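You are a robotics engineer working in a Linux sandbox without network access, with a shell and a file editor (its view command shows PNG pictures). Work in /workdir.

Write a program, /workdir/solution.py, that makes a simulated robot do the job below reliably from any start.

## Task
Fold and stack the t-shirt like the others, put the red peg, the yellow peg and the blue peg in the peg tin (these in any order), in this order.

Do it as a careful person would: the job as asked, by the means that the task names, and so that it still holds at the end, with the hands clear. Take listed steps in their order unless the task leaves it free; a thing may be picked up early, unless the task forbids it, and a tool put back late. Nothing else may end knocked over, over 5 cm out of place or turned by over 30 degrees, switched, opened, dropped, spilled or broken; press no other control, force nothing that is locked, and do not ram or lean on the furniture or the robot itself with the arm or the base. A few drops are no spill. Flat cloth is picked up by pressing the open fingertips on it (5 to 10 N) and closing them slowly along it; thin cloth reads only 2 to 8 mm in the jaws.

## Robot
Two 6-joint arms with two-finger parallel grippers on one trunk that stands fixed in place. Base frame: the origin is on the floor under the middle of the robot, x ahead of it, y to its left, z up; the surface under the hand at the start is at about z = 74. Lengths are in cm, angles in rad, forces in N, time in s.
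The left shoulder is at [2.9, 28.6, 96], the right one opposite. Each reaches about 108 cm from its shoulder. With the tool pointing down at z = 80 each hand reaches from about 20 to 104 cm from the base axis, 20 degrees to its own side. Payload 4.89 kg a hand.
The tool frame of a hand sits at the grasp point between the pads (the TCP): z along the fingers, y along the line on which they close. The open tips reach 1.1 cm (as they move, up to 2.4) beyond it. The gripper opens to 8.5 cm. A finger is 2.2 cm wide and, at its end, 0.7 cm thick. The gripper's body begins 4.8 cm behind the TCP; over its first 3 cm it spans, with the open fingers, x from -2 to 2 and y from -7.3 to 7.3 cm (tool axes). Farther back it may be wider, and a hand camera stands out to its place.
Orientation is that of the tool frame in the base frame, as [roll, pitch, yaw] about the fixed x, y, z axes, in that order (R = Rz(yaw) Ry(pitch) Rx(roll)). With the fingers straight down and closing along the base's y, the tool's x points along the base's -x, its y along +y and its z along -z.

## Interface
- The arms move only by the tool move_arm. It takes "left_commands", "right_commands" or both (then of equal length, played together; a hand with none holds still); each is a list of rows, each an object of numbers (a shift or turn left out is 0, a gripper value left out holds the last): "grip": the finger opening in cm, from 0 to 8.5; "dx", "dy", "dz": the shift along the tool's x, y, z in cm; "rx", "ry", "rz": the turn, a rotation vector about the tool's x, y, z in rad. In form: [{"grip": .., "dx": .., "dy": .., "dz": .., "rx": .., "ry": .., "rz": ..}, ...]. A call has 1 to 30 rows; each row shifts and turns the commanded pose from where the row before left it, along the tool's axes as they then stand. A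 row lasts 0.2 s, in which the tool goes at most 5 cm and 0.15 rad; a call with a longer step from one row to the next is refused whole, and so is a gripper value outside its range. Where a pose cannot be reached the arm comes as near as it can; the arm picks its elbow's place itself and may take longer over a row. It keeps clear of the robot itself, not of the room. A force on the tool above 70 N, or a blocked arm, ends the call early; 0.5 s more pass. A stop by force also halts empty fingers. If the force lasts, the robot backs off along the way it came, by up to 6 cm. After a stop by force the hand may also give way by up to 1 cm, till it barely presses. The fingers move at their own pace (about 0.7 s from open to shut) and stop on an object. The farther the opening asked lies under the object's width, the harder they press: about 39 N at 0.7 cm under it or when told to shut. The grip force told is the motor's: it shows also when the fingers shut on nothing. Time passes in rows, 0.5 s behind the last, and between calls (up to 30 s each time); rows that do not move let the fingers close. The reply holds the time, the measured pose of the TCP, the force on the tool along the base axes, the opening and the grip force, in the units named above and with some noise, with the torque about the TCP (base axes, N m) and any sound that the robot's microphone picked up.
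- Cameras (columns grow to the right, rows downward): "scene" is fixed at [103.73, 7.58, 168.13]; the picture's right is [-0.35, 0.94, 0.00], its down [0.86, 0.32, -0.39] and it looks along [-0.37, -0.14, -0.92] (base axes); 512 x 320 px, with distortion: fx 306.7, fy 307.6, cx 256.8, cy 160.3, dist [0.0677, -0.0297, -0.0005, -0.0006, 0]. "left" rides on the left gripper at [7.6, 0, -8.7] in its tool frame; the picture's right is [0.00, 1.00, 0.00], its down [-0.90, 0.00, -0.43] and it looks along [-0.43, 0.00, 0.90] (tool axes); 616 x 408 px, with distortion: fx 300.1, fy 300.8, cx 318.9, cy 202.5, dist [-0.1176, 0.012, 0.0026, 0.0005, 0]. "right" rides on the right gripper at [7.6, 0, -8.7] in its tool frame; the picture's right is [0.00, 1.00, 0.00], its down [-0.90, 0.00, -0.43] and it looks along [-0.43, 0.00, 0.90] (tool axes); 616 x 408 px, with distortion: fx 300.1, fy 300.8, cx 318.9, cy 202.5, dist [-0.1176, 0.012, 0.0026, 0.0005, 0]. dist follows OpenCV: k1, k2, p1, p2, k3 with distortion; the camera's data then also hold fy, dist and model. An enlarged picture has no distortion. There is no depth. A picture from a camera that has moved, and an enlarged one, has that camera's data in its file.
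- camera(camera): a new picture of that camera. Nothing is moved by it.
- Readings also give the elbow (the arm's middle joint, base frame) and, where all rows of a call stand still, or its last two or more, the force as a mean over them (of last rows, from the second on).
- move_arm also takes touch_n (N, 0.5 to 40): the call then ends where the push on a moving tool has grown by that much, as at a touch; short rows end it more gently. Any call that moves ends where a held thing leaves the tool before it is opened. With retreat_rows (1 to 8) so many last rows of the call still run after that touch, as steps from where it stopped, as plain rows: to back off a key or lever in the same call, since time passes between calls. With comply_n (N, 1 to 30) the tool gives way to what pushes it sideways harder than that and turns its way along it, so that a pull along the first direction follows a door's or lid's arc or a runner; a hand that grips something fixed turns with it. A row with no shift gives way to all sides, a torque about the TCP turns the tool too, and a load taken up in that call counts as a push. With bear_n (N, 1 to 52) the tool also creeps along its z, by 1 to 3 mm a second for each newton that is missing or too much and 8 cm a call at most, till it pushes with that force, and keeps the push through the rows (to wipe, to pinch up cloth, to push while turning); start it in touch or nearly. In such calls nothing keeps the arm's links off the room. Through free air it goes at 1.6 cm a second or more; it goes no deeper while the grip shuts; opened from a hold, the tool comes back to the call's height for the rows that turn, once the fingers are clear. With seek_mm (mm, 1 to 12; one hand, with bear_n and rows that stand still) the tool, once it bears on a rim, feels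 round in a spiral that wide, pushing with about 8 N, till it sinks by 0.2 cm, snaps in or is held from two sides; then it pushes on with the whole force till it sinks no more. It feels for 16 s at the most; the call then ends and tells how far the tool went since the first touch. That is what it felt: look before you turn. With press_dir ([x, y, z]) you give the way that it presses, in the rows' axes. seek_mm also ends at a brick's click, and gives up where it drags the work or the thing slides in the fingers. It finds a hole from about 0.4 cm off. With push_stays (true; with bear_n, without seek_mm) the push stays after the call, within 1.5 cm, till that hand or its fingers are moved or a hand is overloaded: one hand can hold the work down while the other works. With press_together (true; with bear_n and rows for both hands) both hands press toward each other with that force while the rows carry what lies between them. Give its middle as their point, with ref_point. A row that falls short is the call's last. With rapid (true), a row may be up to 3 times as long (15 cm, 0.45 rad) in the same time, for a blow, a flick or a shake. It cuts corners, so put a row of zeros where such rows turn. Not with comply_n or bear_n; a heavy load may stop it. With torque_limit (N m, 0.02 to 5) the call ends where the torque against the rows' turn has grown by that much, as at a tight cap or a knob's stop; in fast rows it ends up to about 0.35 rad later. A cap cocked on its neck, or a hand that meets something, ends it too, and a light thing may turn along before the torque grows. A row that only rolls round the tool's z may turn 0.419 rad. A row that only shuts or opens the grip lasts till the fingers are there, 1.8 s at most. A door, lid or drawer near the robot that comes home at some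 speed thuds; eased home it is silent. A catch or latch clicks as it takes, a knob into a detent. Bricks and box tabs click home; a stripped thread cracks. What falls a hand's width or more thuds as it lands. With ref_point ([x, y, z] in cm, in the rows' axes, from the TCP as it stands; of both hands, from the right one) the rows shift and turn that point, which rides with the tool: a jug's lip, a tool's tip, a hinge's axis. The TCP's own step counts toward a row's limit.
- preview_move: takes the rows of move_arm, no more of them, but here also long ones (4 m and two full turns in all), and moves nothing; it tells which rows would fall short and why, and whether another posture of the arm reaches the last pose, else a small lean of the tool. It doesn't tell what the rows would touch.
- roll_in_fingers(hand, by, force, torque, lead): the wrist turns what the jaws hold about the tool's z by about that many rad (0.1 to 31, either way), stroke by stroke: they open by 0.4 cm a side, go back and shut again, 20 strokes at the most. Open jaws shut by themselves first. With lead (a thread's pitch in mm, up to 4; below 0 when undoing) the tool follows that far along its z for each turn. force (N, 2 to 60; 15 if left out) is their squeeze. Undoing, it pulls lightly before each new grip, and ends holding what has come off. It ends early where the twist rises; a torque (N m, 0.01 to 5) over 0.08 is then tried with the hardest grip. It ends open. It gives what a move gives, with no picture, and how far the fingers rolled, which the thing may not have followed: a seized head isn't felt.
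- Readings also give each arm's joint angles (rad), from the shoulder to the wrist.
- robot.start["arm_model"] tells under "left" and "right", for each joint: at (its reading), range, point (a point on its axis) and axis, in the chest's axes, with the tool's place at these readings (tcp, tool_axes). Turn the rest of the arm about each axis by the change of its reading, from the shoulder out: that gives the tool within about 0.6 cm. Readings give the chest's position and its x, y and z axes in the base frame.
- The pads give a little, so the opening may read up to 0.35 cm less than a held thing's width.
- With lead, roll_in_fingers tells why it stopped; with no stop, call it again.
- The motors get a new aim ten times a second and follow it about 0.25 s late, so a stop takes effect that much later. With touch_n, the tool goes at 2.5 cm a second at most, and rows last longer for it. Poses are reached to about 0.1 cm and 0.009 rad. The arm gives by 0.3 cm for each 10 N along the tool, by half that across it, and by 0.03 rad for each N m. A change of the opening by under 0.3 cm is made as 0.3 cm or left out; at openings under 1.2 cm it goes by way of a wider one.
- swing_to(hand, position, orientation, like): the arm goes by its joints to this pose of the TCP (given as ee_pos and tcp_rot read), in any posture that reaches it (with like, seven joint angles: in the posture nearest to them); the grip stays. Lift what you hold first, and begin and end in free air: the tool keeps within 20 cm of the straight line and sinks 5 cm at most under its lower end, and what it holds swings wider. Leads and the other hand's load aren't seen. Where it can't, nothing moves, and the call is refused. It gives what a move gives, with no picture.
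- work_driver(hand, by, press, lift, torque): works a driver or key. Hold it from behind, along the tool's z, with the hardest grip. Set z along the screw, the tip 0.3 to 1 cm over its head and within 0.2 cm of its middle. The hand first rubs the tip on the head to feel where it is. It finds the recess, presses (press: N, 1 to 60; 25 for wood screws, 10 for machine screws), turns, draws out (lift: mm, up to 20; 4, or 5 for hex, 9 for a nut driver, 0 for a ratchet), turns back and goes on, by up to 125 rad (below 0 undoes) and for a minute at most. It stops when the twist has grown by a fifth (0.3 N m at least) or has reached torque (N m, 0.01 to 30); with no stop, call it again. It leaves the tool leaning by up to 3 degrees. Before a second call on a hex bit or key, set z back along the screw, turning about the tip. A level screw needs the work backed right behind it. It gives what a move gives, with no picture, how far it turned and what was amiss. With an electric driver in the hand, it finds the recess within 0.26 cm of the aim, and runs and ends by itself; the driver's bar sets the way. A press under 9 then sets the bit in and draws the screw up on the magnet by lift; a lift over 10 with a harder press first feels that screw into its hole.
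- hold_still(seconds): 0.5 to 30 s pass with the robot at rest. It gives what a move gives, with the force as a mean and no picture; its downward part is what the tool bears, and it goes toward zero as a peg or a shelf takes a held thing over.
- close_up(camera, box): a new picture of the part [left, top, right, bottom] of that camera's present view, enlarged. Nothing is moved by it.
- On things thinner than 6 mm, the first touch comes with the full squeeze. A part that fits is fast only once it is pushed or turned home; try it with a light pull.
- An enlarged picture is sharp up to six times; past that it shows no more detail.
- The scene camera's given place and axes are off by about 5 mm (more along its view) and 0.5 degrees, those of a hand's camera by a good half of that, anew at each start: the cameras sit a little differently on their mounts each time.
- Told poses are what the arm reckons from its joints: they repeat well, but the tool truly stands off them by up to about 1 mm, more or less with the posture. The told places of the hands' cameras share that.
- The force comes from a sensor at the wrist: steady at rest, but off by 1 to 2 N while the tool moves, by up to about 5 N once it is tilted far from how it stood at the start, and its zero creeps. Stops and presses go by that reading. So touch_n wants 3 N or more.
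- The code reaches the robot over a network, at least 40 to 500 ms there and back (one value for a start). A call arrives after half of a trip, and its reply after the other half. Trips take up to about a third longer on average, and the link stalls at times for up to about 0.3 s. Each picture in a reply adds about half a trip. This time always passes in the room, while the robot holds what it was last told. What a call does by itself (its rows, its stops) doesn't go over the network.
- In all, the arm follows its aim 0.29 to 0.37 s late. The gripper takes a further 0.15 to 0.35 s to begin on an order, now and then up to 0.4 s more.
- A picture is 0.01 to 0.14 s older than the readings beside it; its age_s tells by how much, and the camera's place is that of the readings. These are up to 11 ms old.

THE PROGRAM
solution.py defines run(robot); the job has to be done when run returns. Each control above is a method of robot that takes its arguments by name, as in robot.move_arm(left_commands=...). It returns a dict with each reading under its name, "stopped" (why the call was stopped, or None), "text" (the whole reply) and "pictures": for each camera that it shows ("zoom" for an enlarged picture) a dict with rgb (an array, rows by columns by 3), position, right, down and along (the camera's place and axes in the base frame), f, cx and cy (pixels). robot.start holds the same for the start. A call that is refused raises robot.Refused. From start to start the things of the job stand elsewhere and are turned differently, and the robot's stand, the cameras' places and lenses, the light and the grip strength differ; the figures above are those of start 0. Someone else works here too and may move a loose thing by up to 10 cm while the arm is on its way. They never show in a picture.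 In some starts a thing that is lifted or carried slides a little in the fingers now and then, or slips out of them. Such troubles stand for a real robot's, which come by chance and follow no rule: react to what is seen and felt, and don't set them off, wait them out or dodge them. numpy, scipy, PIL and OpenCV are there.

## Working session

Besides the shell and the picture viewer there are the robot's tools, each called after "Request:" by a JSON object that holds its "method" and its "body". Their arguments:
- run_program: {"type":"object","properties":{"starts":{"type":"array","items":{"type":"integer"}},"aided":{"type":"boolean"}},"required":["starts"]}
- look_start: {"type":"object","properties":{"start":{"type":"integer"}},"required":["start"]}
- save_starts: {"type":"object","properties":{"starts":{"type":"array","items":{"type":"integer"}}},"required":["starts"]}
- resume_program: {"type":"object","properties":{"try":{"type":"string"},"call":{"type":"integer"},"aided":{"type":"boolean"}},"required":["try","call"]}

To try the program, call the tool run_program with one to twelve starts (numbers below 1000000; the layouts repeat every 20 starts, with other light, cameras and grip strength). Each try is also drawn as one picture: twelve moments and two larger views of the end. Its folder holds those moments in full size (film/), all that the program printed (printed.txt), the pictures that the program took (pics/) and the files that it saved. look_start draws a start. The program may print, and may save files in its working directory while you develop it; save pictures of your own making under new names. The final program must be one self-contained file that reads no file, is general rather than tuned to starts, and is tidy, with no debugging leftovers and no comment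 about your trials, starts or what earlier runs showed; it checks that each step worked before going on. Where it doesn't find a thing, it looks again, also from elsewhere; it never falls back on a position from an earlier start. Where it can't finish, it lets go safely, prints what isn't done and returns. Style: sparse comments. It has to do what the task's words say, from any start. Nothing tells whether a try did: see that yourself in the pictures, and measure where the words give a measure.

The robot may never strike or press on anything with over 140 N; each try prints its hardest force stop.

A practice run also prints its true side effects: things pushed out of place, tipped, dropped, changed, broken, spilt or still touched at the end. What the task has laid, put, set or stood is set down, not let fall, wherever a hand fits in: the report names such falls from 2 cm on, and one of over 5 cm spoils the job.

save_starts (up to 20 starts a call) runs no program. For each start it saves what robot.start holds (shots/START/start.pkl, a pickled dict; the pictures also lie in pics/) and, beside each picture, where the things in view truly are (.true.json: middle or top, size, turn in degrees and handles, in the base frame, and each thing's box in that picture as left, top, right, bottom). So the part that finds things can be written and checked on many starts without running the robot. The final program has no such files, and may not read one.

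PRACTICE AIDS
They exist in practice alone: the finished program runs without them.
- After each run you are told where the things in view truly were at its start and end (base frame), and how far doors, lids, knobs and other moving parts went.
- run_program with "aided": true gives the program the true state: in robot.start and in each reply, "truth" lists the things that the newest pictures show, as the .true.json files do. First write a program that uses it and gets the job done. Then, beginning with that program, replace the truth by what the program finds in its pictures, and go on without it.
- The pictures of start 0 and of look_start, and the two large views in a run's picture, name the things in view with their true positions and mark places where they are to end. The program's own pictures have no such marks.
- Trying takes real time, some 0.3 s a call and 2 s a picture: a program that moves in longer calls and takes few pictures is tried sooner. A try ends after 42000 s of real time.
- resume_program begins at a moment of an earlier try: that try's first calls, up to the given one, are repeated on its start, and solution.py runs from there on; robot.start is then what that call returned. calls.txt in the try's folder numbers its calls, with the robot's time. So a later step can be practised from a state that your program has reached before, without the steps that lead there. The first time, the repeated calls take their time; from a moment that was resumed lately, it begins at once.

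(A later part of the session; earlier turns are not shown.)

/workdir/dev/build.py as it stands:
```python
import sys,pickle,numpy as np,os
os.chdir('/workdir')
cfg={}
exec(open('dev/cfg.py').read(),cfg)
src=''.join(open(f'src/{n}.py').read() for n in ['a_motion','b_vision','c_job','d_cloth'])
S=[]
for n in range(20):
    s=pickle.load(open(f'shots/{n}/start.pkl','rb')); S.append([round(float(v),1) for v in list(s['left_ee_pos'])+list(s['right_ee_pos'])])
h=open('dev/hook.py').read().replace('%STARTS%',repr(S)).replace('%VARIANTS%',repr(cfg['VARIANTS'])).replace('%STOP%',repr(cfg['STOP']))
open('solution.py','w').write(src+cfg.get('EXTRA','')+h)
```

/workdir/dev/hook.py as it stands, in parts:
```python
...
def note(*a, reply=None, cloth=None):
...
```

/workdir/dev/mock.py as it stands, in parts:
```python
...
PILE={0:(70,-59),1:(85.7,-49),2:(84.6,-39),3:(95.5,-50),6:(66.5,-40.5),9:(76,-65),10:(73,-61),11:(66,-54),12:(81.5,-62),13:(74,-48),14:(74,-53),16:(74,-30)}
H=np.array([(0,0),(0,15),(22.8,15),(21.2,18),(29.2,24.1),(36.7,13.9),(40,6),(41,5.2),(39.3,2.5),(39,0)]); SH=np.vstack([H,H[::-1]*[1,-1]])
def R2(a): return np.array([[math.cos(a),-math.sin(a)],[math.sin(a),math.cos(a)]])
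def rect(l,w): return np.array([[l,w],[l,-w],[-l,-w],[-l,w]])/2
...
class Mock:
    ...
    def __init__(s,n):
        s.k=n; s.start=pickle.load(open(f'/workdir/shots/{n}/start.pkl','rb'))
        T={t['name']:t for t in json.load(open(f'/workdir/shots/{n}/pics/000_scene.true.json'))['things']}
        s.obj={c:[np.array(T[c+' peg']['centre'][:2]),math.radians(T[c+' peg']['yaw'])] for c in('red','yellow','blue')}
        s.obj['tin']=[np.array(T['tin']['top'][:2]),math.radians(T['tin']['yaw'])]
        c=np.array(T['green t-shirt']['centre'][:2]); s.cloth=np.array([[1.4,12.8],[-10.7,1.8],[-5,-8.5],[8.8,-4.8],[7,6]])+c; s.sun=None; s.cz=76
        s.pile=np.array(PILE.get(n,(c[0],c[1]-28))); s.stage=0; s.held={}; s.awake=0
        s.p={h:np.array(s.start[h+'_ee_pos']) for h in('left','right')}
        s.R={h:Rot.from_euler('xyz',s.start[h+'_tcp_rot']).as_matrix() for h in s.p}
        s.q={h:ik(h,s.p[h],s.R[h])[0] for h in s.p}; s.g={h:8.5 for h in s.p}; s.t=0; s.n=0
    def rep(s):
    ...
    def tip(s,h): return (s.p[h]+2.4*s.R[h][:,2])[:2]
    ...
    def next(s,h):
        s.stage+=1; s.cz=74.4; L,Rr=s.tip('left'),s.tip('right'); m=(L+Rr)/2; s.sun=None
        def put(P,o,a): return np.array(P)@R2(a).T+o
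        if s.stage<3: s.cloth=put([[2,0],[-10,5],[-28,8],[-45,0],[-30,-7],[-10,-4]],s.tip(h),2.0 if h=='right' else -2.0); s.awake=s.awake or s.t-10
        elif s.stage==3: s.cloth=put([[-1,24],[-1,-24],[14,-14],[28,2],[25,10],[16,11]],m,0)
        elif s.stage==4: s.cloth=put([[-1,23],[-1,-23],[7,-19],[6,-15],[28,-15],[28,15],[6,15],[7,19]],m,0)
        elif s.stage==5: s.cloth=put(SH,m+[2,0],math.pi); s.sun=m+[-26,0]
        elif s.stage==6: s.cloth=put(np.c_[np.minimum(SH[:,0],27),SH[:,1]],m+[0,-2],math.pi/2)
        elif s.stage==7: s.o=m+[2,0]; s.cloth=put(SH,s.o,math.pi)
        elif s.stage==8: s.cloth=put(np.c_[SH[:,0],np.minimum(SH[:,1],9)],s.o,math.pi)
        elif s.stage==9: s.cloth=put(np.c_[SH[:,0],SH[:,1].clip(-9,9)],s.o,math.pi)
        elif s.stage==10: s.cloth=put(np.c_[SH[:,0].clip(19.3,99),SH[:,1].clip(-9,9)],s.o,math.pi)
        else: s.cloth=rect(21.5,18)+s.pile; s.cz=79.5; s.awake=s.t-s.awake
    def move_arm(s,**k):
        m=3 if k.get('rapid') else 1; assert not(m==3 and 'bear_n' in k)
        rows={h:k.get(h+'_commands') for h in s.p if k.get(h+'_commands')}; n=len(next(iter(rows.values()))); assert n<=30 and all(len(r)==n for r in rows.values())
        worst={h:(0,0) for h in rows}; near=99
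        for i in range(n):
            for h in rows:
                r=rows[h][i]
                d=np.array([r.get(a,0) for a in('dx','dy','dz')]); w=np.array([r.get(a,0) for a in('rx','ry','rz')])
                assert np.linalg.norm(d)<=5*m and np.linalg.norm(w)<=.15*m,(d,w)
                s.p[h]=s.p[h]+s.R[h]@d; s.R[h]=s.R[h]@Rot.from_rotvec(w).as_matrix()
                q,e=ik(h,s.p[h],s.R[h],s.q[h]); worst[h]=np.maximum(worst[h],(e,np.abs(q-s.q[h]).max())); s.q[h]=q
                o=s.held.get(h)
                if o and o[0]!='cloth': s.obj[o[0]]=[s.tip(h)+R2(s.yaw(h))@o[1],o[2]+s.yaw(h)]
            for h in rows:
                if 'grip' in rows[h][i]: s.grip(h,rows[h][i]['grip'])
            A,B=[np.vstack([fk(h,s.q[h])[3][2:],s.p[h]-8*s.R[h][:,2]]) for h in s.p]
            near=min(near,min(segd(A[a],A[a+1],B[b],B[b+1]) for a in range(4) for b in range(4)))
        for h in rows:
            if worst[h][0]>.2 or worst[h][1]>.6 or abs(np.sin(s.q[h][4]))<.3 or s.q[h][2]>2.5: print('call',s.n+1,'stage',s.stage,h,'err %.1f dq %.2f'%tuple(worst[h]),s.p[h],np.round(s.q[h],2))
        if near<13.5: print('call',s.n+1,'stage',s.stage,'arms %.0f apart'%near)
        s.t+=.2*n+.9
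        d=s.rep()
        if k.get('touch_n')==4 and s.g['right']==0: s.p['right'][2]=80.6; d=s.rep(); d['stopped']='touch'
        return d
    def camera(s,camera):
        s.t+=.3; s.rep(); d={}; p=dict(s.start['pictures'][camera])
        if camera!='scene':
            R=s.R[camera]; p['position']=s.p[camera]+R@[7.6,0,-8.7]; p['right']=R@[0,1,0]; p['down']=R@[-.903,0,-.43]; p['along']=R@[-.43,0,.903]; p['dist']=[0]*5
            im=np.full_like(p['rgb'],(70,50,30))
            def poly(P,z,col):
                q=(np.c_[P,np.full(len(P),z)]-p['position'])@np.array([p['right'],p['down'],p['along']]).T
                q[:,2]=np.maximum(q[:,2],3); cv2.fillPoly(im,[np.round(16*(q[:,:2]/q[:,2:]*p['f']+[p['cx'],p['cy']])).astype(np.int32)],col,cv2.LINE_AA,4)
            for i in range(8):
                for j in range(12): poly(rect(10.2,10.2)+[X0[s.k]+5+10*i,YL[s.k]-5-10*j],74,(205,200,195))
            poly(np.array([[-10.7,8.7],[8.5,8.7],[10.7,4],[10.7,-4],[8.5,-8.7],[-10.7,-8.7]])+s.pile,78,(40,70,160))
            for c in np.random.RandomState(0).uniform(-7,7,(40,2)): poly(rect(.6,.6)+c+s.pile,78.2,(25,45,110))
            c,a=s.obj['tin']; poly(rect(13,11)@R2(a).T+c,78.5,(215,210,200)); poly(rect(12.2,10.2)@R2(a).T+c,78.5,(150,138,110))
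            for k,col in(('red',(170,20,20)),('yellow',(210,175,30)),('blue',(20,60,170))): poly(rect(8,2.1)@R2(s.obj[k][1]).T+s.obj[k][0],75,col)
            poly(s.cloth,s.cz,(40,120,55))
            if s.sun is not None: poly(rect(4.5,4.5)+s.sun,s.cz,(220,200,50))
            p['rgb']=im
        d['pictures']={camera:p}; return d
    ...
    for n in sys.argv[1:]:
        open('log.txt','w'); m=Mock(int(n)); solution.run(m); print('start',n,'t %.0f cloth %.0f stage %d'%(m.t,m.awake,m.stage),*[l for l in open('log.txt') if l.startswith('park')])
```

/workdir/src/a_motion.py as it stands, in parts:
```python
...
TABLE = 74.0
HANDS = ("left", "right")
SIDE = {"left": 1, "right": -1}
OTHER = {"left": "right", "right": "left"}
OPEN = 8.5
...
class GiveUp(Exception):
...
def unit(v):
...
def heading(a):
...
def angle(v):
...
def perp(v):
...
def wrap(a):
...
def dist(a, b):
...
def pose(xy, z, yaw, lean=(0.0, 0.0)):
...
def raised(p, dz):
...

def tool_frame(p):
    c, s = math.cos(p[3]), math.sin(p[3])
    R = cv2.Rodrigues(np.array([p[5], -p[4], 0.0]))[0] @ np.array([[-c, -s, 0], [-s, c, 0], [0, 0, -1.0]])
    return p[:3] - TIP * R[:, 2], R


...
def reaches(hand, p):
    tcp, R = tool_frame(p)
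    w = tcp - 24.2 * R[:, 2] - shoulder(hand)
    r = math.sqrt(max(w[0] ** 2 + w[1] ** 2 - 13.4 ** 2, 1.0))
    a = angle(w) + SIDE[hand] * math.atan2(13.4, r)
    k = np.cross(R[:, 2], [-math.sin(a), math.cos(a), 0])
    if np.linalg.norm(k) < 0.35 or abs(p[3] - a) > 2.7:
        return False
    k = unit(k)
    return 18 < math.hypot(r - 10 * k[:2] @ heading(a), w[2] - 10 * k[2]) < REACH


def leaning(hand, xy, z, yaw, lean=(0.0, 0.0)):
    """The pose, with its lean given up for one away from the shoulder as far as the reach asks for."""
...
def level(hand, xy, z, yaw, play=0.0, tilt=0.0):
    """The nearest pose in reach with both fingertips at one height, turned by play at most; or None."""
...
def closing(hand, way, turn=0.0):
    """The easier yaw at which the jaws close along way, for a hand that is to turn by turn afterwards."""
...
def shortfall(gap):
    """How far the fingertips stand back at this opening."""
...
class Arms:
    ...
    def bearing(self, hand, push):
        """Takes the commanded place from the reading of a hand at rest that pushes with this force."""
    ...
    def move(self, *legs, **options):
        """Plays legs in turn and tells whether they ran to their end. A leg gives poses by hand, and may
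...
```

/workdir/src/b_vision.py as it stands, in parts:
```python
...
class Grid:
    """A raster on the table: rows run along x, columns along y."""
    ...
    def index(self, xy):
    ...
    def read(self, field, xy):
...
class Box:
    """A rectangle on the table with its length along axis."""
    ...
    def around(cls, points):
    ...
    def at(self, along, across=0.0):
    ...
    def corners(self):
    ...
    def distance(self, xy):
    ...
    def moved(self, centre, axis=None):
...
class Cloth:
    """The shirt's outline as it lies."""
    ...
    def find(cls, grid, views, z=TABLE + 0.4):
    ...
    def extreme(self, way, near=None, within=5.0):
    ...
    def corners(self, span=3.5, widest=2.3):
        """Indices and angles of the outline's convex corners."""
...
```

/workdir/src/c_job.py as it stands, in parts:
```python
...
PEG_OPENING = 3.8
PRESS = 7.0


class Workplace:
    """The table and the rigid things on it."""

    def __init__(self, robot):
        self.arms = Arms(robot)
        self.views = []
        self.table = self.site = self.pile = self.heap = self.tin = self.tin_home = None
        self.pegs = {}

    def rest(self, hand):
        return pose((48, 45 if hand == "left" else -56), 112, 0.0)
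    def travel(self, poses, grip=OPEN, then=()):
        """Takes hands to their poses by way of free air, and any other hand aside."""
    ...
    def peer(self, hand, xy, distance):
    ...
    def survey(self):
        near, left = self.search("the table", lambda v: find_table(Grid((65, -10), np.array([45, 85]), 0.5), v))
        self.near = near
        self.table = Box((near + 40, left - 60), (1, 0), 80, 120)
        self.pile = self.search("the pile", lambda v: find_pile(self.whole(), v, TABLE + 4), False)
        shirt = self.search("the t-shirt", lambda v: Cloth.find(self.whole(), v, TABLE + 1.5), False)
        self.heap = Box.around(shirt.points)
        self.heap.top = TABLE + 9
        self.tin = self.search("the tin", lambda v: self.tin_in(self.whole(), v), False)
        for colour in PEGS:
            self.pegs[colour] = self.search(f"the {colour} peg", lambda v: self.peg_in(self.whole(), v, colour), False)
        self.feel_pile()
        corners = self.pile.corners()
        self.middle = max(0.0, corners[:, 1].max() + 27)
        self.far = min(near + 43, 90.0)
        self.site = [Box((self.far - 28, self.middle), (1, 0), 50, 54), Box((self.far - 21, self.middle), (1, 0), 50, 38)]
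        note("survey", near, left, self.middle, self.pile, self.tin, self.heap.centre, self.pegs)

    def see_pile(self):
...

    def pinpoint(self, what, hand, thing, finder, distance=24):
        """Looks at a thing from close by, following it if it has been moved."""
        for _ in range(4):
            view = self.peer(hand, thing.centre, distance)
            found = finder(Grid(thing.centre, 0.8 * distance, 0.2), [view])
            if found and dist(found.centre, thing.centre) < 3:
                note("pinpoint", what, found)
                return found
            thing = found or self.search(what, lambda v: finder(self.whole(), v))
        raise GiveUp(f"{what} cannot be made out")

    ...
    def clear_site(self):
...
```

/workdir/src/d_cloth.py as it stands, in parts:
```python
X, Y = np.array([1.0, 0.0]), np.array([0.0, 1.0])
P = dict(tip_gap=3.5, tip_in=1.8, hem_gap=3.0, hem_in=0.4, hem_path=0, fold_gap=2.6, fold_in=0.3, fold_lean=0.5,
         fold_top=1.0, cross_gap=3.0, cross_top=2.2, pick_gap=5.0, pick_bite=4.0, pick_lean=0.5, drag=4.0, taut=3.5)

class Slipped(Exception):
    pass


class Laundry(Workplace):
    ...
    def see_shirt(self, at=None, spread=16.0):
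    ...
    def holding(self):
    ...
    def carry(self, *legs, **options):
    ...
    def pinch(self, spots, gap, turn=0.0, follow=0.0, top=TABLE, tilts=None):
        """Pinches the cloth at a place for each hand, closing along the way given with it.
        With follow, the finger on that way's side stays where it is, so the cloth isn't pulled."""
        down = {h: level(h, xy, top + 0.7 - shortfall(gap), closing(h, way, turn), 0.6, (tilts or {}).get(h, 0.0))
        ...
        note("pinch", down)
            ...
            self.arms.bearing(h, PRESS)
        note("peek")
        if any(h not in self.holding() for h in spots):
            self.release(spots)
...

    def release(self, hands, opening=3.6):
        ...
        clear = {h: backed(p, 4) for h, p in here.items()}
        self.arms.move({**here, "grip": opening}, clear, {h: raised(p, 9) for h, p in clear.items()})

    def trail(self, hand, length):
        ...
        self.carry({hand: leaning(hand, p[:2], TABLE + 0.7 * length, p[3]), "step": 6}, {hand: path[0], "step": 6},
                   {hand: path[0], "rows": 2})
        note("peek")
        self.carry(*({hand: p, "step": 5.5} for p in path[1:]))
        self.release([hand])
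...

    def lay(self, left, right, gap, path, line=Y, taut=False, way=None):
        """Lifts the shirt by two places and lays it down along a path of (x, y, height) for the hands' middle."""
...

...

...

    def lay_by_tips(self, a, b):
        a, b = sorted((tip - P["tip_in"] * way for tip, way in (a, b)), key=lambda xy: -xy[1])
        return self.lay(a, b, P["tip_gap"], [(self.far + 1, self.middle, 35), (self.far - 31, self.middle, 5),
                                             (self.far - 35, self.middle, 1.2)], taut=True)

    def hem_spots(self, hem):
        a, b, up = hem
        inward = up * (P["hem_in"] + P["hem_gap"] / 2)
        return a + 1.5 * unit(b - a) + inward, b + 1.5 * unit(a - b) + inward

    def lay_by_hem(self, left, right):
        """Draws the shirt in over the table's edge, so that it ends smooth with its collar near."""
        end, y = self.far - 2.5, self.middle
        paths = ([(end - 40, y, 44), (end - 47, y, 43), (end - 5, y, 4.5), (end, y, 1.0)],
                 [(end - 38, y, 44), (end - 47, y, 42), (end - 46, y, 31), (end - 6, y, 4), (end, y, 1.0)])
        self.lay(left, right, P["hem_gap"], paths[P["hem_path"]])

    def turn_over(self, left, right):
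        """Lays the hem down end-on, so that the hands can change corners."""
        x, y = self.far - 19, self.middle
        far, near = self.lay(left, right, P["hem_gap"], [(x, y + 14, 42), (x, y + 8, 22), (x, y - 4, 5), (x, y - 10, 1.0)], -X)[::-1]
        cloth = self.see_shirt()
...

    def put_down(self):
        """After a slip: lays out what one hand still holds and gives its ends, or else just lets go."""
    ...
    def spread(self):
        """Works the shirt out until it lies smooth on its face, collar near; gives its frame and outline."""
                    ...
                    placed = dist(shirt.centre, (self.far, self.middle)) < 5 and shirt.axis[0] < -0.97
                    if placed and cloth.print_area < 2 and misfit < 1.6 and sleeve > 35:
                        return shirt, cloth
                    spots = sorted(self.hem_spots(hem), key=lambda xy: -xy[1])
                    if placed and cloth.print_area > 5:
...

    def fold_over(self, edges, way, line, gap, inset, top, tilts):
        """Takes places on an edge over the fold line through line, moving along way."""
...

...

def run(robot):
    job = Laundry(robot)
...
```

View /workdir/v/a.png

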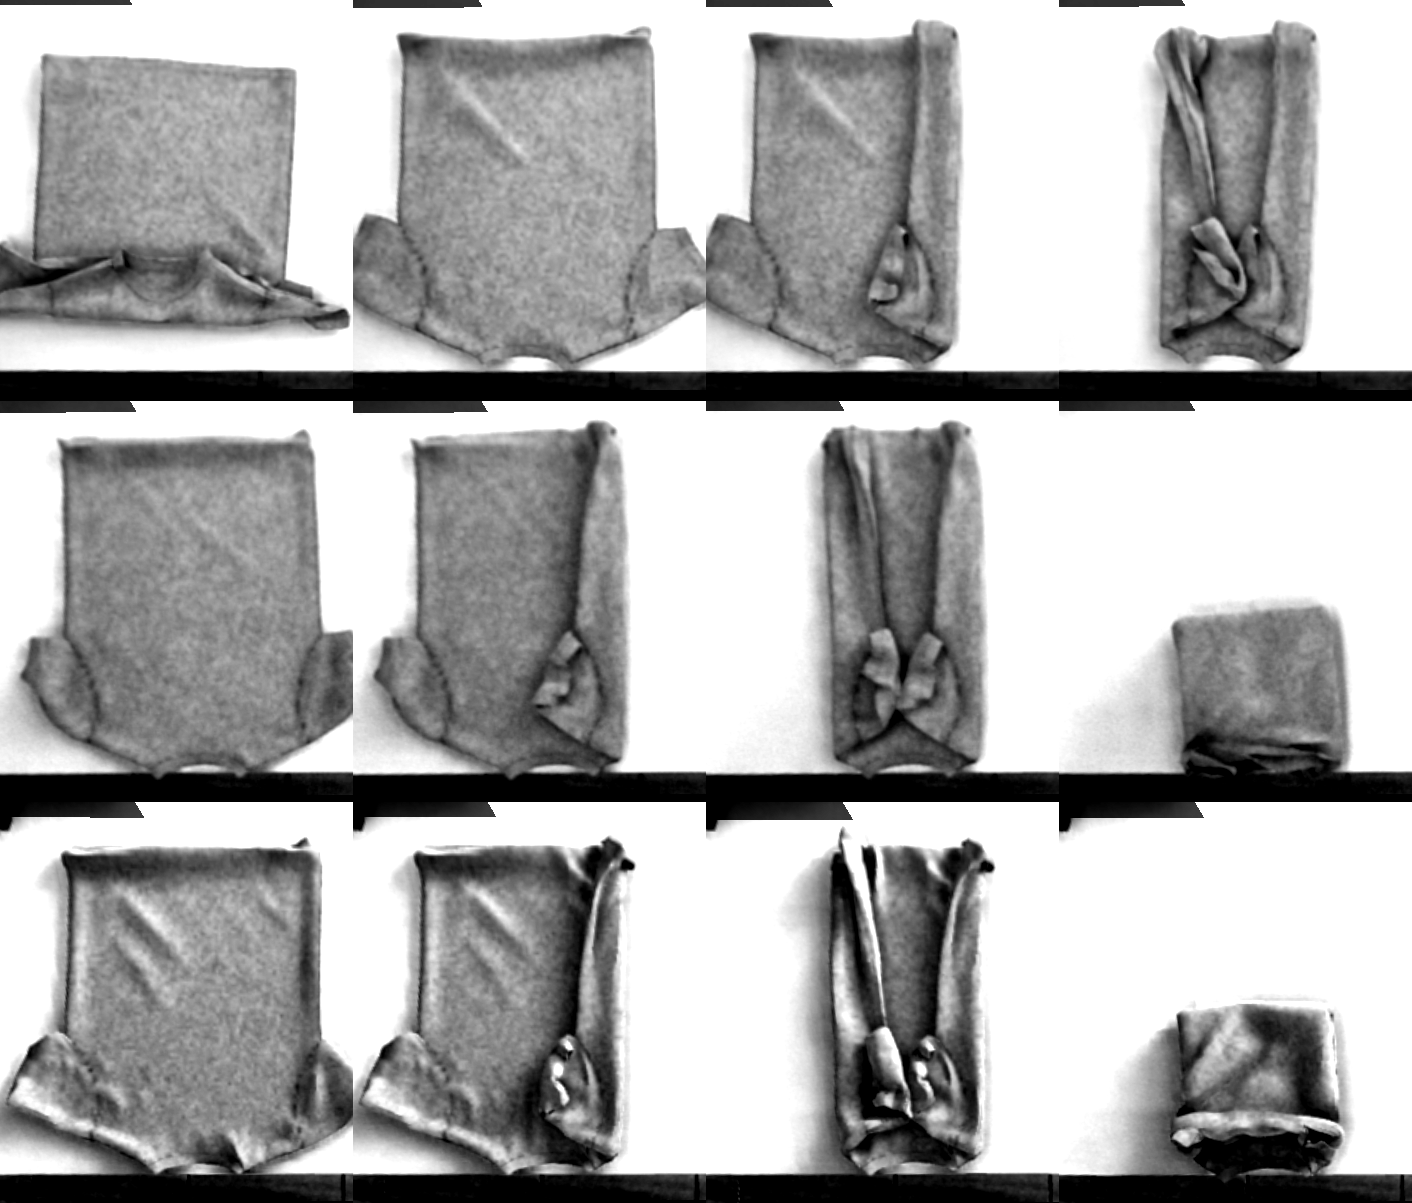

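```bash
cd /workdir; cp -r src src_008; python3 - <<'E'
s=open('src/c_job.py').read()
s=s.replace('''PRESS = 7.0

''','''PRESS = 7.0
FOLDED = np.array([22.3, 18.4])


def stack_path(pile, span, yaws):
    """The hands' way from where the folded shirt hangs over the pile's collar to where it lies."""
    length, drag, lean = FOLDED[0], P["drag"], P["stack_lean"]
    rows = ((length + drag - 1.5, length + 2, 0.0), (length + drag - 2.5, length - 2, 0.0),
            (drag + 3, 5.5, 0.7 * lean), (0, 2.3, lean))
    return [{h: leaning(h, pile.at(1.6 - length / 2 + along, SIDE[h] * span / 2), pile.top + height, yaws[h], tilt * pile.axis)
             for h in HANDS} for along, height, tilt in rows]

''')
s=s.replace('''self.tin = self.tin_home = None''','''self.tin = self.tin_home = self.pile_home = None''')
s=s.replace('''        note("survey"''','''        if P["style"] == "tuck":
            self.site.append(Box((self.far, self.middle), (1, 0), 30, 36))
        shift = self.pile.local(self.dock(Box((self.far - 21, self.middle), (1, 0), 46, 26)).centre)
        self.site.append(Box(self.pile.at(*(shift / 2 + (-2, 2))), self.pile.axis, *(np.abs(shift) + FOLDED + 8)))
        note("dock shift", shift)
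        note("survey"''')
s=s.replace('''    def pinpoint(self, what''','''    def dock(self, cloth):
        """The nearest place beside the cloth at which both hands can work over the pile."""
        pile = self.pile
        yaws = {h: angle(pile.axis) - SIDE[h] * math.pi / 2 for h in HANDS}
        shifts = sorted(itertools.product(np.arange(0, 48, 3.0), repeat=2), key=lambda s: sum(s) + 6 * all(s))
        for lean in (0.3, 0.7):
            for back, across in shifts:
                dock = Box(pile.at(-back, across), pile.axis, 24, 20, pile.top)
                rim = np.linspace(dock.corners(), np.roll(dock.corners(), 1, 0), 5).reshape(-1, 2)
                if self.table.distance(rim).max() == 0 and cloth.distance(rim).min() > 3.5 and all(
                        reaches(h, leaning(h, xy, pile.top + 25, yaws[h])) and
                        np.linalg.norm(leaning(h, xy, pile.top + 25, yaws[h])[4:]) < lean
                        for h, xy in zip(HANDS, dock.at(14.5, np.array([7.5, -7.5])))):
                    return pile.moved(dock.centre)
        raise GiveUp("the pile cannot be brought within reach of both hands")

    def draw_pile(self, cloth):
        """Draws the pile in under two fingertips."""
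        self.see_pile()
        self.pile_home, goal = self.pile_home or self.pile, self.dock(cloth)
        note("dock", goal)
        for _ in range(3):
            shift = goal.centre - self.pile.centre
            if np.linalg.norm(shift) < 2.5:
                return
            p = level("right", self.pile.centre, self.pile.top + 0.5 - shortfall(8), closing("right", perp(self.pile.axis)), 0.6)
            if p is None:
                break
            self.travel({"right": raised(p, 6)}, 8.0, [{"right": p, "step": 3}])
            self.arms.move({"right": p, "rows": 4}, {"right": shifted(p, shift + 0.5 * unit(shift)), "step": 1.8}, bear_n=9)
            self.arms.bearing("right", 9)
            self.arms.move({"right": raised(self.arms.aim["right"], 8), "grip": OPEN})
            self.pile = self.pile.moved(goal.centre)
            self.see_pile()
        raise GiveUp("the pile cannot be drawn in")

    def push_pile(self, way, half, by):
        """Pushes the lowest shirt by a side, with the fingers slanted to keep them off the top one."""
        p = pose(self.pile.centre - (half + 4.0) * way, TABLE + 1.2 - shortfall(OPEN), closing("right", perp(way)), 0.4 * way)
        end = shifted(p, (3.4 + by) * way)
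        self.travel({"right": raised(p, 12)}, OPEN, [{"right": p, "step": 3}])
        self.arms.move({"right": shifted(p, 4.2 * way), "step": 1.2}, {"right": end, "step": 2}, {"right": end},
                       {"right": shifted(end, -2.5 * way)}, {"right": raised(shifted(end, -2.5 * way), 12)})
        self.pile = self.pile.moved(self.pile.centre + by * way)

    def return_pile(self):
        home = self.pile_home
        for way, half in ((-perp(home.axis), 9.45), (home.axis, 11.45)):
            by = (home.centre - self.pile.centre) @ way
            if by > 1.5:
                self.push_pile(way, half, by)

    def pinpoint(self, what''')
open('src/c_job.py','w').write(s)
s=open('src/a_motion.py').read()
s=s.replace('''def tool_frame(p):''','''def shifted(p, xy):
    return p + [*xy, 0, 0, 0, 0]


def tool_frame(p):''')
open('src/a_motion.py','w').write(s)

s=open('src/d_cloth.py').read()
a=s.index('P = dict'); b=s.index('class Slipped')
s=s[:a]+'''P = dict(style="flip", tip_gap=3.5, tip_in=1.8, hem_gap=3.0, hem_along=True, unpinch=True,
         fold_gap=2.8, fold_in=0.3, fold_lean=0.5, fold_u=1.8, fold_deep=1.0,
         tuck_gap=3.2, tuck_drag=(3.0, 0.8), tuck_lean=0.7, tuck_high=14.5, stretch=0.4,
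         pick_gap=4.5, pick_bite=2.8, stack_lean=0.8, drag=3.0, taut=3.5)


'''+s[b:]
s=s.replace('''        note("peek")
        if any(h not in self.holding() for h in spots):''','''        if any(h not in self.holding() for h in spots):''')
s=s.replace('''                   {hand: path[0], "rows": 2})
        note("peek")
''','''                   {hand: path[0], "rows": 2})
''')
a=s.index('    def lay(self'); b=s.index('    def lay_by_tips')
s=s[:a]+'''    def lay(self, left, right, gap, path, line=Y, hem=False):
        """Lifts the shirt by two places and lays it down along a path of (x, y, height) for the hands' middle."""
        across = unit(left - right)
        turn = wrap(angle(line) - angle(across))
        along = hem and P["hem_along"]
        ways = {h: -SIDE[h] * across if along else perp(across) for h in HANDS}
        self.pinch({"left": (left, ways["left"]), "right": (right, ways["right"])}, gap, turn, follow=1.0 * along)
        span = dist(*(self.arms.aim[h][:2] for h in HANDS))
        yaws = {h: self.arms.aim[h][3] + turn for h in HANDS}
        yaws = {h: y + wrap(2 * (angle(perp(line) if along else line) - y)) / 2 for h, y in yaws.items()}

        def both(point, span, step=4.5):
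            return {**{h: leaning(h, point[:2] + SIDE[h] * span / 2 * line, TABLE + point[2], yaws[h]) for h in HANDS},
                    "step": step}

        path = np.array(path, float)
        up = {h: leaning(h, p[:2], TABLE + 0.55 * path[0, 2], p[3]) for h, p in self.arms.aim.items()}
        self.carry({**up, "step": 6}, both(path[0], span, 6), {**both(path[0], span), "rows": 2})
        if not hem and span < 45:
            free = self.arms.move(both(path[0], 47, 0.5), touch_n=P["taut"])
            if len(self.holding()) < 2:
                raise Slipped
            span = max(dist(*(self.arms.aim[h][:2] for h in HANDS)) - (0 if free else 1.5), span)
            note("span", span, free)
        self.carry(*(both(point, span, 4.2) for point in path[int(hem):]))
        if hem and P["unpinch"]:
            low = {h: raised(self.arms.aim[h], -0.6) for h in HANDS}
            ahead = np.r_[unit(path[-1, :2] - path[-2, :2])]
            wide = {h: shifted(p, gap / 2 * (SIDE[h] * line if along else ahead)) for h, p in low.items()}
            self.arms.move({**low, "rows": 3}, {**wide, "grip": gap + 0.3}, {**wide, "rows": 1}, bear_n=4)
            for h in HANDS:
                self.arms.bearing(h, 4)
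            self.arms.move({h: raised(self.arms.aim[h], 12) for h in HANDS})
        else:
            self.release(HANDS)
        return [path[-1, :2] + SIDE[h] * span / 2 * line for h in HANDS]

'''+s[b:]
s=s.replace('''(self.far - 35, self.middle, 1.2)], taut=True)''','''(self.far - 35, self.middle, 1.2)])''')
a=s.index('    def hem_spots'); b=s.index('    def turn_over')
s=s[:a]+'''    def hem_spots(self, hem):
        a, b, up = hem
        inward, aside = (1.5, 0.8 + P["hem_gap"] / 2) if P["hem_along"] else (0.8 + P["hem_gap"] / 2, 1.5)
        return a + aside * unit(b - a) + inward * up, b + aside * unit(a - b) + inward * up

    def lay_by_hem(self, left, right):
        """Draws the shirt in over the table's edge, so that it ends smooth with its collar near."""
        end, y = self.far - 1.5, self.middle
        path = [(end - 38, y, 44), (end - 47, y, 42), (end - 46, y, 31), (end - 6, y, 4), (end, y, 1.0)]
        if P["style"] == "tuck":
            end, top = self.near + 4.5, min(self.far + 13, 101)
            path = [(top, y, 43), (top - 1, y, 38), (top - 36, y, 4.5), (end, y, 1.0)]
        self.lay(left, right, P["hem_gap"], path, hem=True)

'''+s[b:]
s=s.replace('''(x, y - 10, 1.0)], -X)[::-1]''','''(x, y - 10, 1.0)], -X, True)[::-1]''')
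s=s.replace('''                    if placed and cloth.print_area < 2 and misfit < 1.6 and sleeve > 35:
                        return shirt, cloth
''','''                    if P["style"] == "tuck":
                        if dist(shirt.centre, (self.near + 3, self.middle)) < 5 and shirt.axis[0] > 0.97 and misfit < 2.5:
                            return shirt, cloth
                        placed = False
                    if placed and cloth.print_area < 2 and misfit < 1.6 and sleeve > 35:
                        return shirt, cloth
''')
a=s.index('    def fold_over'); b=s.index('def run(robot)')
s=s[:a]+'''    def fold_over(self, edges, way, gap, inset, top, tilts):
        """Takes places on an edge, each given with a point of its fold line, over that line along way."""
        self.pinch({h: (xy + (inset + gap / 2) * way, way) for h, (xy, _) in edges.items()}, gap, follow=1.0, tilts=tilts)
        legs = []
        for t, rise in ((0.2, 0.36), (0.5, 0.66), (1.0, 0.86), (1.5, 0.62), (1.8, 0.3), (2.0, 0.0)):
            leg = {"step": 3.0}
            for h in HANDS:
                p = self.arms.aim[h]
                radius = (edges[h][1] - p[:2]) @ way
                lean = p[4:] - P["fold_lean"] * t / 2 * way
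                leg[h] = leaning(h, p[:2] + t * radius * way, TABLE + rise * radius + (0.4 + 0.3 * t) * top
                                 + 1.1 * abs(math.sin(p[4:] @ heading(p[3]))), p[3], lean)
            legs.append(leg)
        self.carry(*legs)
        note("peek")
        self.release(HANDS, 2.4)

    def fold_side(self, shirt, cloth, side, half):
        out = side * perp(shirt.axis)
        corner = cloth.extreme(out, shirt.at(P["fold_u"], 15 * side), 1.2)[0]
        corner = corner + (P["fold_u"] - shirt.local(corner)[0]) * shirt.axis
        sleeve = cloth.extreme(out, shirt.at(29, 24 * side), 6)[0]
        own = "left" if out[1] > 0 else "right"
        self.fold_over({OTHER[own]: (sleeve - 0.8 * out, shirt.at(0, half * side)),
                        own: (corner, shirt.at(0, (half - P["fold_deep"]) * side))}, -out,
                       P["fold_gap"], P["fold_in"], 1.2, {OTHER[own]: 0.15})

    def tuck_side(self, shirt, side, half, drag):
        out = side * perp(shirt.axis)
        near, far = sorted((shirt.at(u, side * half) for u in (1.9, 36.4)), key=lambda xy: xy[0])
        own = "left" if out[1] > 0 else "right"
        self.pinch({OTHER[own]: (near, -out), own: (far, -out)}, P["tuck_gap"], follow=1.0)
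        base = dict(self.arms.aim)
        apart = {own: unit(far - near), OTHER[own]: unit(near - far)}

        def leg(inward, z, t, stretch):
            return {**{h: leaning(h, base[h][:2] + (t * drag - inward) * out + stretch * P["stretch"] * apart[h], TABLE + z,
                                  base[h][3], base[h][4:] - t * P["tuck_lean"] * out) for h in HANDS}, "step": 3.0}

        high = P["tuck_high"]
        self.carry(leg(1.2, 4, 0, 0.5), leg(5.5, 9, 0, 1), leg(high - 3, high, 0, 1))
        note("peek")
        self.carry(leg(7.5, 9.5, 0.3, 1), leg(3.5, 5, 0.55, 1), leg(1, 2.6, 0.85, 0.8), leg(0, 1.5, 1, 0.5))
        note("peek")
        self.release(HANDS, 2.2)

    def fold(self, shirt, cloth):
        for i, side in enumerate((1, -1)):
            if P["style"] == "tuck":
                self.tuck_side(shirt, side, 9.4, P["tuck_drag"][i])
            else:
                self.fold_side(shirt, cloth, side, 9.2)
            cloth = self.see_shirt()
            local = shirt.local(cloth.points)
            rows = [local[np.abs(local[:, 0] - u) < 0.5, 1] for u in range(2, 38, 3)]
            note("folded side", local.min(0), local.max(0), np.array([r.max() for r in rows]), np.array([r.min() for r in rows]))
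            if i == 0 and P["style"] == "tuck":
                shirt = shirt.moved(shirt.at(0, 15 + np.median([r.min() for r in rows[1:6]])))
        strip = Box.around(cloth.points)
        strip.axis *= np.sign(strip.axis @ shirt.axis)
        note("strip", strip)
        note("peek", strip.centre, 28)
        if P["style"] == "tuck":
            return strip
        collar = strip.moved(strip.at(strip.length / 2))
        edges = {}
        for h in HANDS:
            spot = strip.at(-strip.length / 2, -SIDE[h] * (strip.width / 2 - 2.4))
            spot = spot + strip.axis * ((cloth.extreme(-strip.axis, spot, 1.5)[0] - spot) @ strip.axis)
            edges[h] = spot, collar.at(-FOLDED[0])
        self.fold_over(edges, strip.axis, 3.0, 0.4, 2.2, {h: 0.1 for h in HANDS})
        cloth = self.see_shirt()
        bundle = Box.around(cloth.points)
        bundle.axis *= np.sign(bundle.axis @ shirt.axis)
        note("bundle", bundle)
        note("peek", bundle.centre, 20)
        return bundle

    def see_stack(self):
        view = self.peer("right", self.pile.centre, 34)
        cloth = Cloth.find(Grid(self.pile.centre, 28, 0.2), [view], self.pile.top + 1)
        if cloth:
            local = self.pile.local(cloth.points)
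            note("stacked", local.min(0), local.max(0), Box.around(cloth.points), cloth=cloth)
        note("peek", self.pile.centre, 22)

    def stack(self, bundle):
        self.draw_pile(bundle)
        span, gap = min(bundle.width, 19.0) - 3.6, P["pick_gap"]
        if P["style"] == "tuck":
            gap, sign, along, back = 3.5, 1, bundle.length / 2 - FOLDED[0] - 0.4, 0.15
        else:
            sign, along, back = -1, P["pick_bite"] - gap / 2 - bundle.length / 2, 0.6
        turn = wrap(angle(self.pile.axis) - angle(sign * bundle.axis))
        self.pinch({h: (bundle.at(along, sign * SIDE[h] * span / 2), bundle.axis) for h in HANDS}, gap, turn, 1.0)
        base = dict(self.arms.aim)
        path = stack_path(self.pile, span + 0.5, {h: base[h][3] + turn for h in HANDS})
        self.carry({**{h: raised(p, 4) for h, p in base.items()}, "step": 2.5},
                   {**{h: pose(p[:2] + back * FOLDED[0] * bundle.axis, path[0][h][2], p[3]) for h, p in base.items()}, "step": 4},
                   {**path[0], "step": 3.5}, {**path[0], "rows": 3})
        note("peek")
        self.carry(*({**p, "step": 3} for p in path[1:]))
        self.release(HANDS, 2.6)
        self.see_stack()
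        self.return_pile()
        self.see_stack()

    def do_shirt(self):
        self.clear_site()
        for _ in range(3):
            try:
                return self.stack(self.fold(*self.spread()))
            except Slipped:
                self.put_down()
        raise GiveUp("the t-shirt keeps slipping")


'''+s[b:]
open('src/d_cloth.py','w').write(s)

s=open('dev/mock.py').read()
s=s.replace('''        elif s.stage==5: s.cloth''','''        elif s.stage>=5 and s.P['style']=='tuck':
            if s.stage==5: s.o=m-[1.5,0]; s.cloth=put(SH,s.o,0); s.sun=m+[27,0]
            elif s.stage==6: s.cloth=put(np.c_[SH[:,0],np.minimum(SH[:,1],9)],s.o,0)
            elif s.stage==7: s.cloth=put(np.c_[SH[:,0],SH[:,1].clip(-9,9)],s.o,0)
            else: s.cloth=rect(21.5,18)@R2(s.pa).T+s.pile; s.cz=79.5; s.awake=s.t-s.awake; s.stage=11
        elif s.stage==5 and s.k%2==0: s.stage=7; s.o=m+[2,0]; s.cloth=put(SH,s.o,math.pi)
        elif s.stage==5: s.cloth''')
s=s.replace("else: s.cloth=rect(21.5,18)+s.pile;","else: s.cloth=rect(21.5,18)@R2(s.pa).T+s.pile;")
s=s.replace("[-10.7,-8.7]])+s.pile","[-10.7,-8.7]])@R2(s.pa).T+s.pile").replace("poly(rect(.6,.6)+c+s.pile","poly(rect(.6,.6)+.8*c+s.pile")
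s=s.replace("s.stage=0; s.held={}","s.pa=math.radians(PA.get(n,0)); s.stage=0; s.held={}")
s=s.replace("H=np.array(","PILE.update({5:(86,-48),8:(77.5,-38.2),18:(93,-51)}); PA={0:6,1:-20,2:27,3:14,5:28,6:-9,8:35,9:3,10:6,11:6,13:-10,14:-18,16:4,18:-24}\nH=np.array(",1)
s=s.replace('''        worst={h:(0,0) for h in rows}; near=99
''','''        worst={h:(0,0) for h in rows}; near=99; t0=s.tip('right')
''')
s=s.replace('''        s.t+=.2*n+.9
''','''        s.t+=.2*n+.9
        if k.get('bear_n')==9: s.pile=s.pile+s.tip('right')-t0
''')
s=s.replace('''                o=s.held.get(h)
''','''                o=s.held.get(h)
                if s.stage==11 and h=='right' and s.p[h][2]<77.5 and s.g[h]>8:
                    l=R2(-s.pa)@(s.tip(h)-s.pile); d=np.array([12,10])-np.abs(l)
                    if d.min()>0: j=np.argmin(d); v=R2(s.pa)[:,j]*-np.sign(l[j])*d[j]; s.pile=s.pile+v; s.cloth=s.cloth+v
''')
s=s.replace('''    def camera(s,camera):''','''    def close_up(s,camera,box): s.rep(); return {}
    def hold_still(s,seconds): return s.rep()
    def camera(s,camera):''')
s=s.replace("m=Mock(int(n)); solution.run(m); print('start',n,'t %.0f cloth %.0f stage %d'%(m.t,m.awake,m.stage),*[l for l in open('log.txt') if l.startswith('park')])",
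 "m=Mock(int(n)); m.P=solution.P; P0=dict(m.P); p0=m.pile; solution.run(m); m.P.update(P0); print('start',n,'t %.0f cloth %.0f stage %d'%(m.t,m.awake,m.stage),'pile',m.pile-p0,*[l.strip()[:34] for l in open('log.txt') if l.startswith(('park','dock'))])")
open('dev/mock.py','w').write(s)
E
cat > dev/cfg.py <<'E'
VARIANTS={2:dict(style="tuck"),
 8:dict(),
 9:dict(style="tuck",unpinch=False,tuck_drag=(4.0,2.0),tuck_lean=0.9,stretch=0.7),
 1:dict(hem_along=False,fold_deep=1.5,fold_gap=3.2,fold_in=-0.6,fold_lean=0.8),
 3:dict(unpinch=False,fold_deep=1.5,fold_u=4.0,fold_lean=0.3),
 6:dict(style="tuck",hem_along=False,tuck_gap=2.9,tuck_high=13.5,tuck_drag=(2.0,0.0),tuck_lean=0.5)}
STOP=(900,6600)
EXTRA=''
E
python3 dev/build.py; (python3 dev/mock.py 2 8 9 &  sleep 0; wait) ; python3 dev/mock.py 1 3 6
```

```text
missed left [47.9 44.9]
missed right [ 82.9 -40. ]
call 129 stage 7 arms 13 apart
call 130 stage 11 arms 13 apart
call 138 stage 11 right err 0.0 dq 0.60 [ 84.8 -39.  110.4] [-0.1  0.8  0.6  1.4  1.6 -0.2]
start 2 t 316 cloth 138 stage 11 pile [ 0.1 -0. ] dock shift [-15.  15.] park tin [98.5 27. ] 2.69 park peg red left [78.5 34. ] 4.36 park peg blue left [80.5 43. ] 4.2 dock Box(68.6,-27.0 27deg 21.8x17.
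missed left [47.9 44.8]
missed right [ 76.  -39.4]
call 99 stage 8 right err 11.2 dq 0.19 [81.1  0.8 90.2] [0.5 1.4 0.  1.1 2.  0.5]
call 132 stage 10 arms 12 apart
call 133 stage 11 arms 12 apart
start 8 t 295 cloth 150 stage 11 pile [ 0.1 -0.1] dock shift [-3. 12.] park peg red left [69.5 34.5] 3.97 park peg yellow left [54.5 34.5] 3 park peg blue left [75.5 43.5] 4.4 dock Box(70.8,-28.4 35deg 21.9x17.
missed left [48.1 44.9]
missed right [ 74.1 -65.1]
call 138 stage 7 right err 0.0 dq 0.30 [ 50.9 -31.2  82.4] [-0.1  0.6  2.7  4.1  1.4 -1.7]
call 139 stage 11 right err 0.0 dq 0.29 [ 48.1 -31.3  94.2] [-0.1 -0.1  2.7  3.4  1.4 -1.7]
start 9 t 337 cloth 140 stage 11 pile [ 0.1 -0. ] dock shift [-18.  36.] park tin [95.5 26. ] 1.50 park peg red left [59.5 30. ] 1.95 park peg yellow left [46.5 30. ] 1 park peg blue left [72.5 30. ] 1.9 dock Box(62.0,-23.8 3deg 21.8x17.8
missed left [47.8 44.9]
missed right [ 83.9 -48.4]
call 140 stage 10 right err 0.0 dq 0.26 [ 42.2 -41.3  83. ] [-0.4 -0.   2.7  2.9  1.5 -1.6]
call 145 stage 11 right err 0.0 dq 0.48 [ 38.9 -32.1  76.1] [-0.   0.5  2.8  3.7  1.7  0.3]
call 147 stage 11 right err 0.0 dq 0.68 [ 85.9 -49.1 110.4] [-0.3  0.8  0.5  1.3  1.6 -0.2]
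start 1 t 326 cloth 189 stage 11 pile [ 0.1 -0.1] dock shift [-33.  -0.] park peg red left [68.5 33. ] 4.27 park peg yellow left [53.5 33. ] 4 dock Box(54.8,-37.8 -20deg 21.9x17
missed left [48.  45.2]
missed right [ 91.3 -50.2]
call 89 stage 5 arms 12 apart
call 90 stage 5 arms 12 apart
call 107 stage 8 right err 6.8 dq 0.20 [86.2 -2.1 90.7] [0.4 1.4 0.  1.3 1.8 0.4]
call 140 stage 10 right err 0.0 dq 0.25 [ 55.6 -36.3  82.4] [-0.4  0.6  2.6  3.9  1.1 -2. ]
call 141 stage 11 right err 0.0 dq 0.24 [ 52.8 -37.   94.2] [-0.4 -0.   2.6  3.3  1.1 -2.1]
start 3 t 328 cloth 184 stage 11 pile [ 0.1 -0. ] dock shift [-15.  24.] park peg yellow left [58.5 33. ] 3 park peg blue left [93.5 22. ] 1.9 dock Box(65.2,-26.7 14deg 21.8x17.
missed left [48.1 45. ]
missed right [ 64.6 -40.1]
call 129 stage 7 right err 0.0 dq 0.24 [ 44.7 -32.1  82.9] [-0.1  0.2  2.7  3.3  1.5 -1.5]
call 130 stage 11 right err 0.0 dq 0.26 [ 43.  -32.1  95.4] [-0.1 -0.4  2.6  2.6  1.5 -1.5]
call 136 stage 11 right err 1.4 dq 0.29 [ 38.2 -35.9  76.1] [-0.3  0.6  2.9  3.8  1.5 -0.1]
start 6 t 312 cloth 138 stage 11 pile [0.1 0.2] dock shift [-15.   9.] park tin [87. 29.] 2.64 park peg red left [54. 32.] 3.95 park peg yellow left [58. 40.] 2.9 dock Box(56.7,-26.7 -9deg 21.9x17.
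```

```bash
cd /workdir; python3 - <<'E'
s=open('src/d_cloth.py').read()
s=s.replace('''{h: raised(p, 9) for h, p in clear.items()})''','''
                       {h: leaning(h, p[:2], p[2] + 9, p[3], 0.5 * p[4:]) for h, p in clear.items()})''').replace("clear, \n","clear,\n")
open('src/d_cloth.py','w').write(s)
s=open('src/a_motion.py').read()
s=s.replace("return 18 < math.hypot","return 22 < math.hypot")
open('src/a_motion.py','w').write(s)
s=open('src/c_job.py').read()
s=s.replace("if self.table.distance(rim).max() == 0 and cloth","if dock.centre[0] > 64 and self.table.distance(rim).max() == 0 and cloth")
open('src/c_job.py','w').write(s)
E
python3 dev/build.py; python3 dev/mock.py 2 8 9 1 3 6 | grep -v missed | cut -c1-260
```

```text
call 129 stage 7 arms 13 apart
call 130 stage 11 arms 13 apart
call 138 stage 11 right err 0.0 dq 0.60 [ 84.8 -39.  110.4] [-0.1  0.8  0.6  1.4  1.6 -0.2]
start 2 t 317 cloth 139 stage 11 pile [ 0.1 -0. ] dock shift [-15.  15.] park tin [98.5 27. ] 2.69 park peg red left [78.5 34. ] 4.36 park peg blue left [80.5 43. ] 4.2 dock Box(68.6,-27.0 27deg 21.8x17.
call 132 stage 10 arms 12 apart
call 133 stage 11 arms 12 apart
start 8 t 296 cloth 150 stage 11 pile [ 0.1 -0.1] dock shift [-3. 12.] park peg red left [69.5 34.5] 3.97 park peg yellow left [54.5 34.5] 3 park peg blue left [75.5 43.5] 4.4 dock Box(70.8,-28.4 35deg 21.9x17.
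start 9 t 333 cloth 141 stage 11 pile [-0.  0.] dock shift [-3. 36.] park tin [95.5 26. ] 1.50 park peg red left [59.5 30. ] 1.95 park peg yellow left [ 47.5 -36. ] park peg blue left [72.5 30. ] 1.9 dock Box(74.1,-26.1 3deg 21.8x17.8
Not done: the pile cannot be brought within reach of both hands
start 1 t 18 cloth 0 stage 0 pile [0. 0.]
call 89 stage 5 arms 12 apart
call 90 stage 5 arms 12 apart
call 140 stage 10 right err 0.0 dq 0.25 [ 55.6 -36.3  82.4] [-0.4  0.6  2.6  3.9  1.1 -2. ]
start 3 t 329 cloth 184 stage 11 pile [ 0.1 -0. ] dock shift [-15.  24.] park peg yellow left [58.5 33. ] 3 park peg blue left [93.5 22. ] 1.9 dock Box(65.2,-26.7 14deg 21.8x17.
call 129 stage 7 right err 0.0 dq 0.25 [ 56.3 -33.7  82.4] [-0.1  0.6  2.5  3.9  1.6 -1.5]
start 6 t 306 cloth 138 stage 11 pile [0.  0.1] dock shift [-0. 12.] park tin [87. 29.] 2.64 park peg red left [54. 32.] 3.95 park peg yellow left [58. 40.] 2.9 dock Box(68.6,-28.6 -9deg 21.9x17.
```

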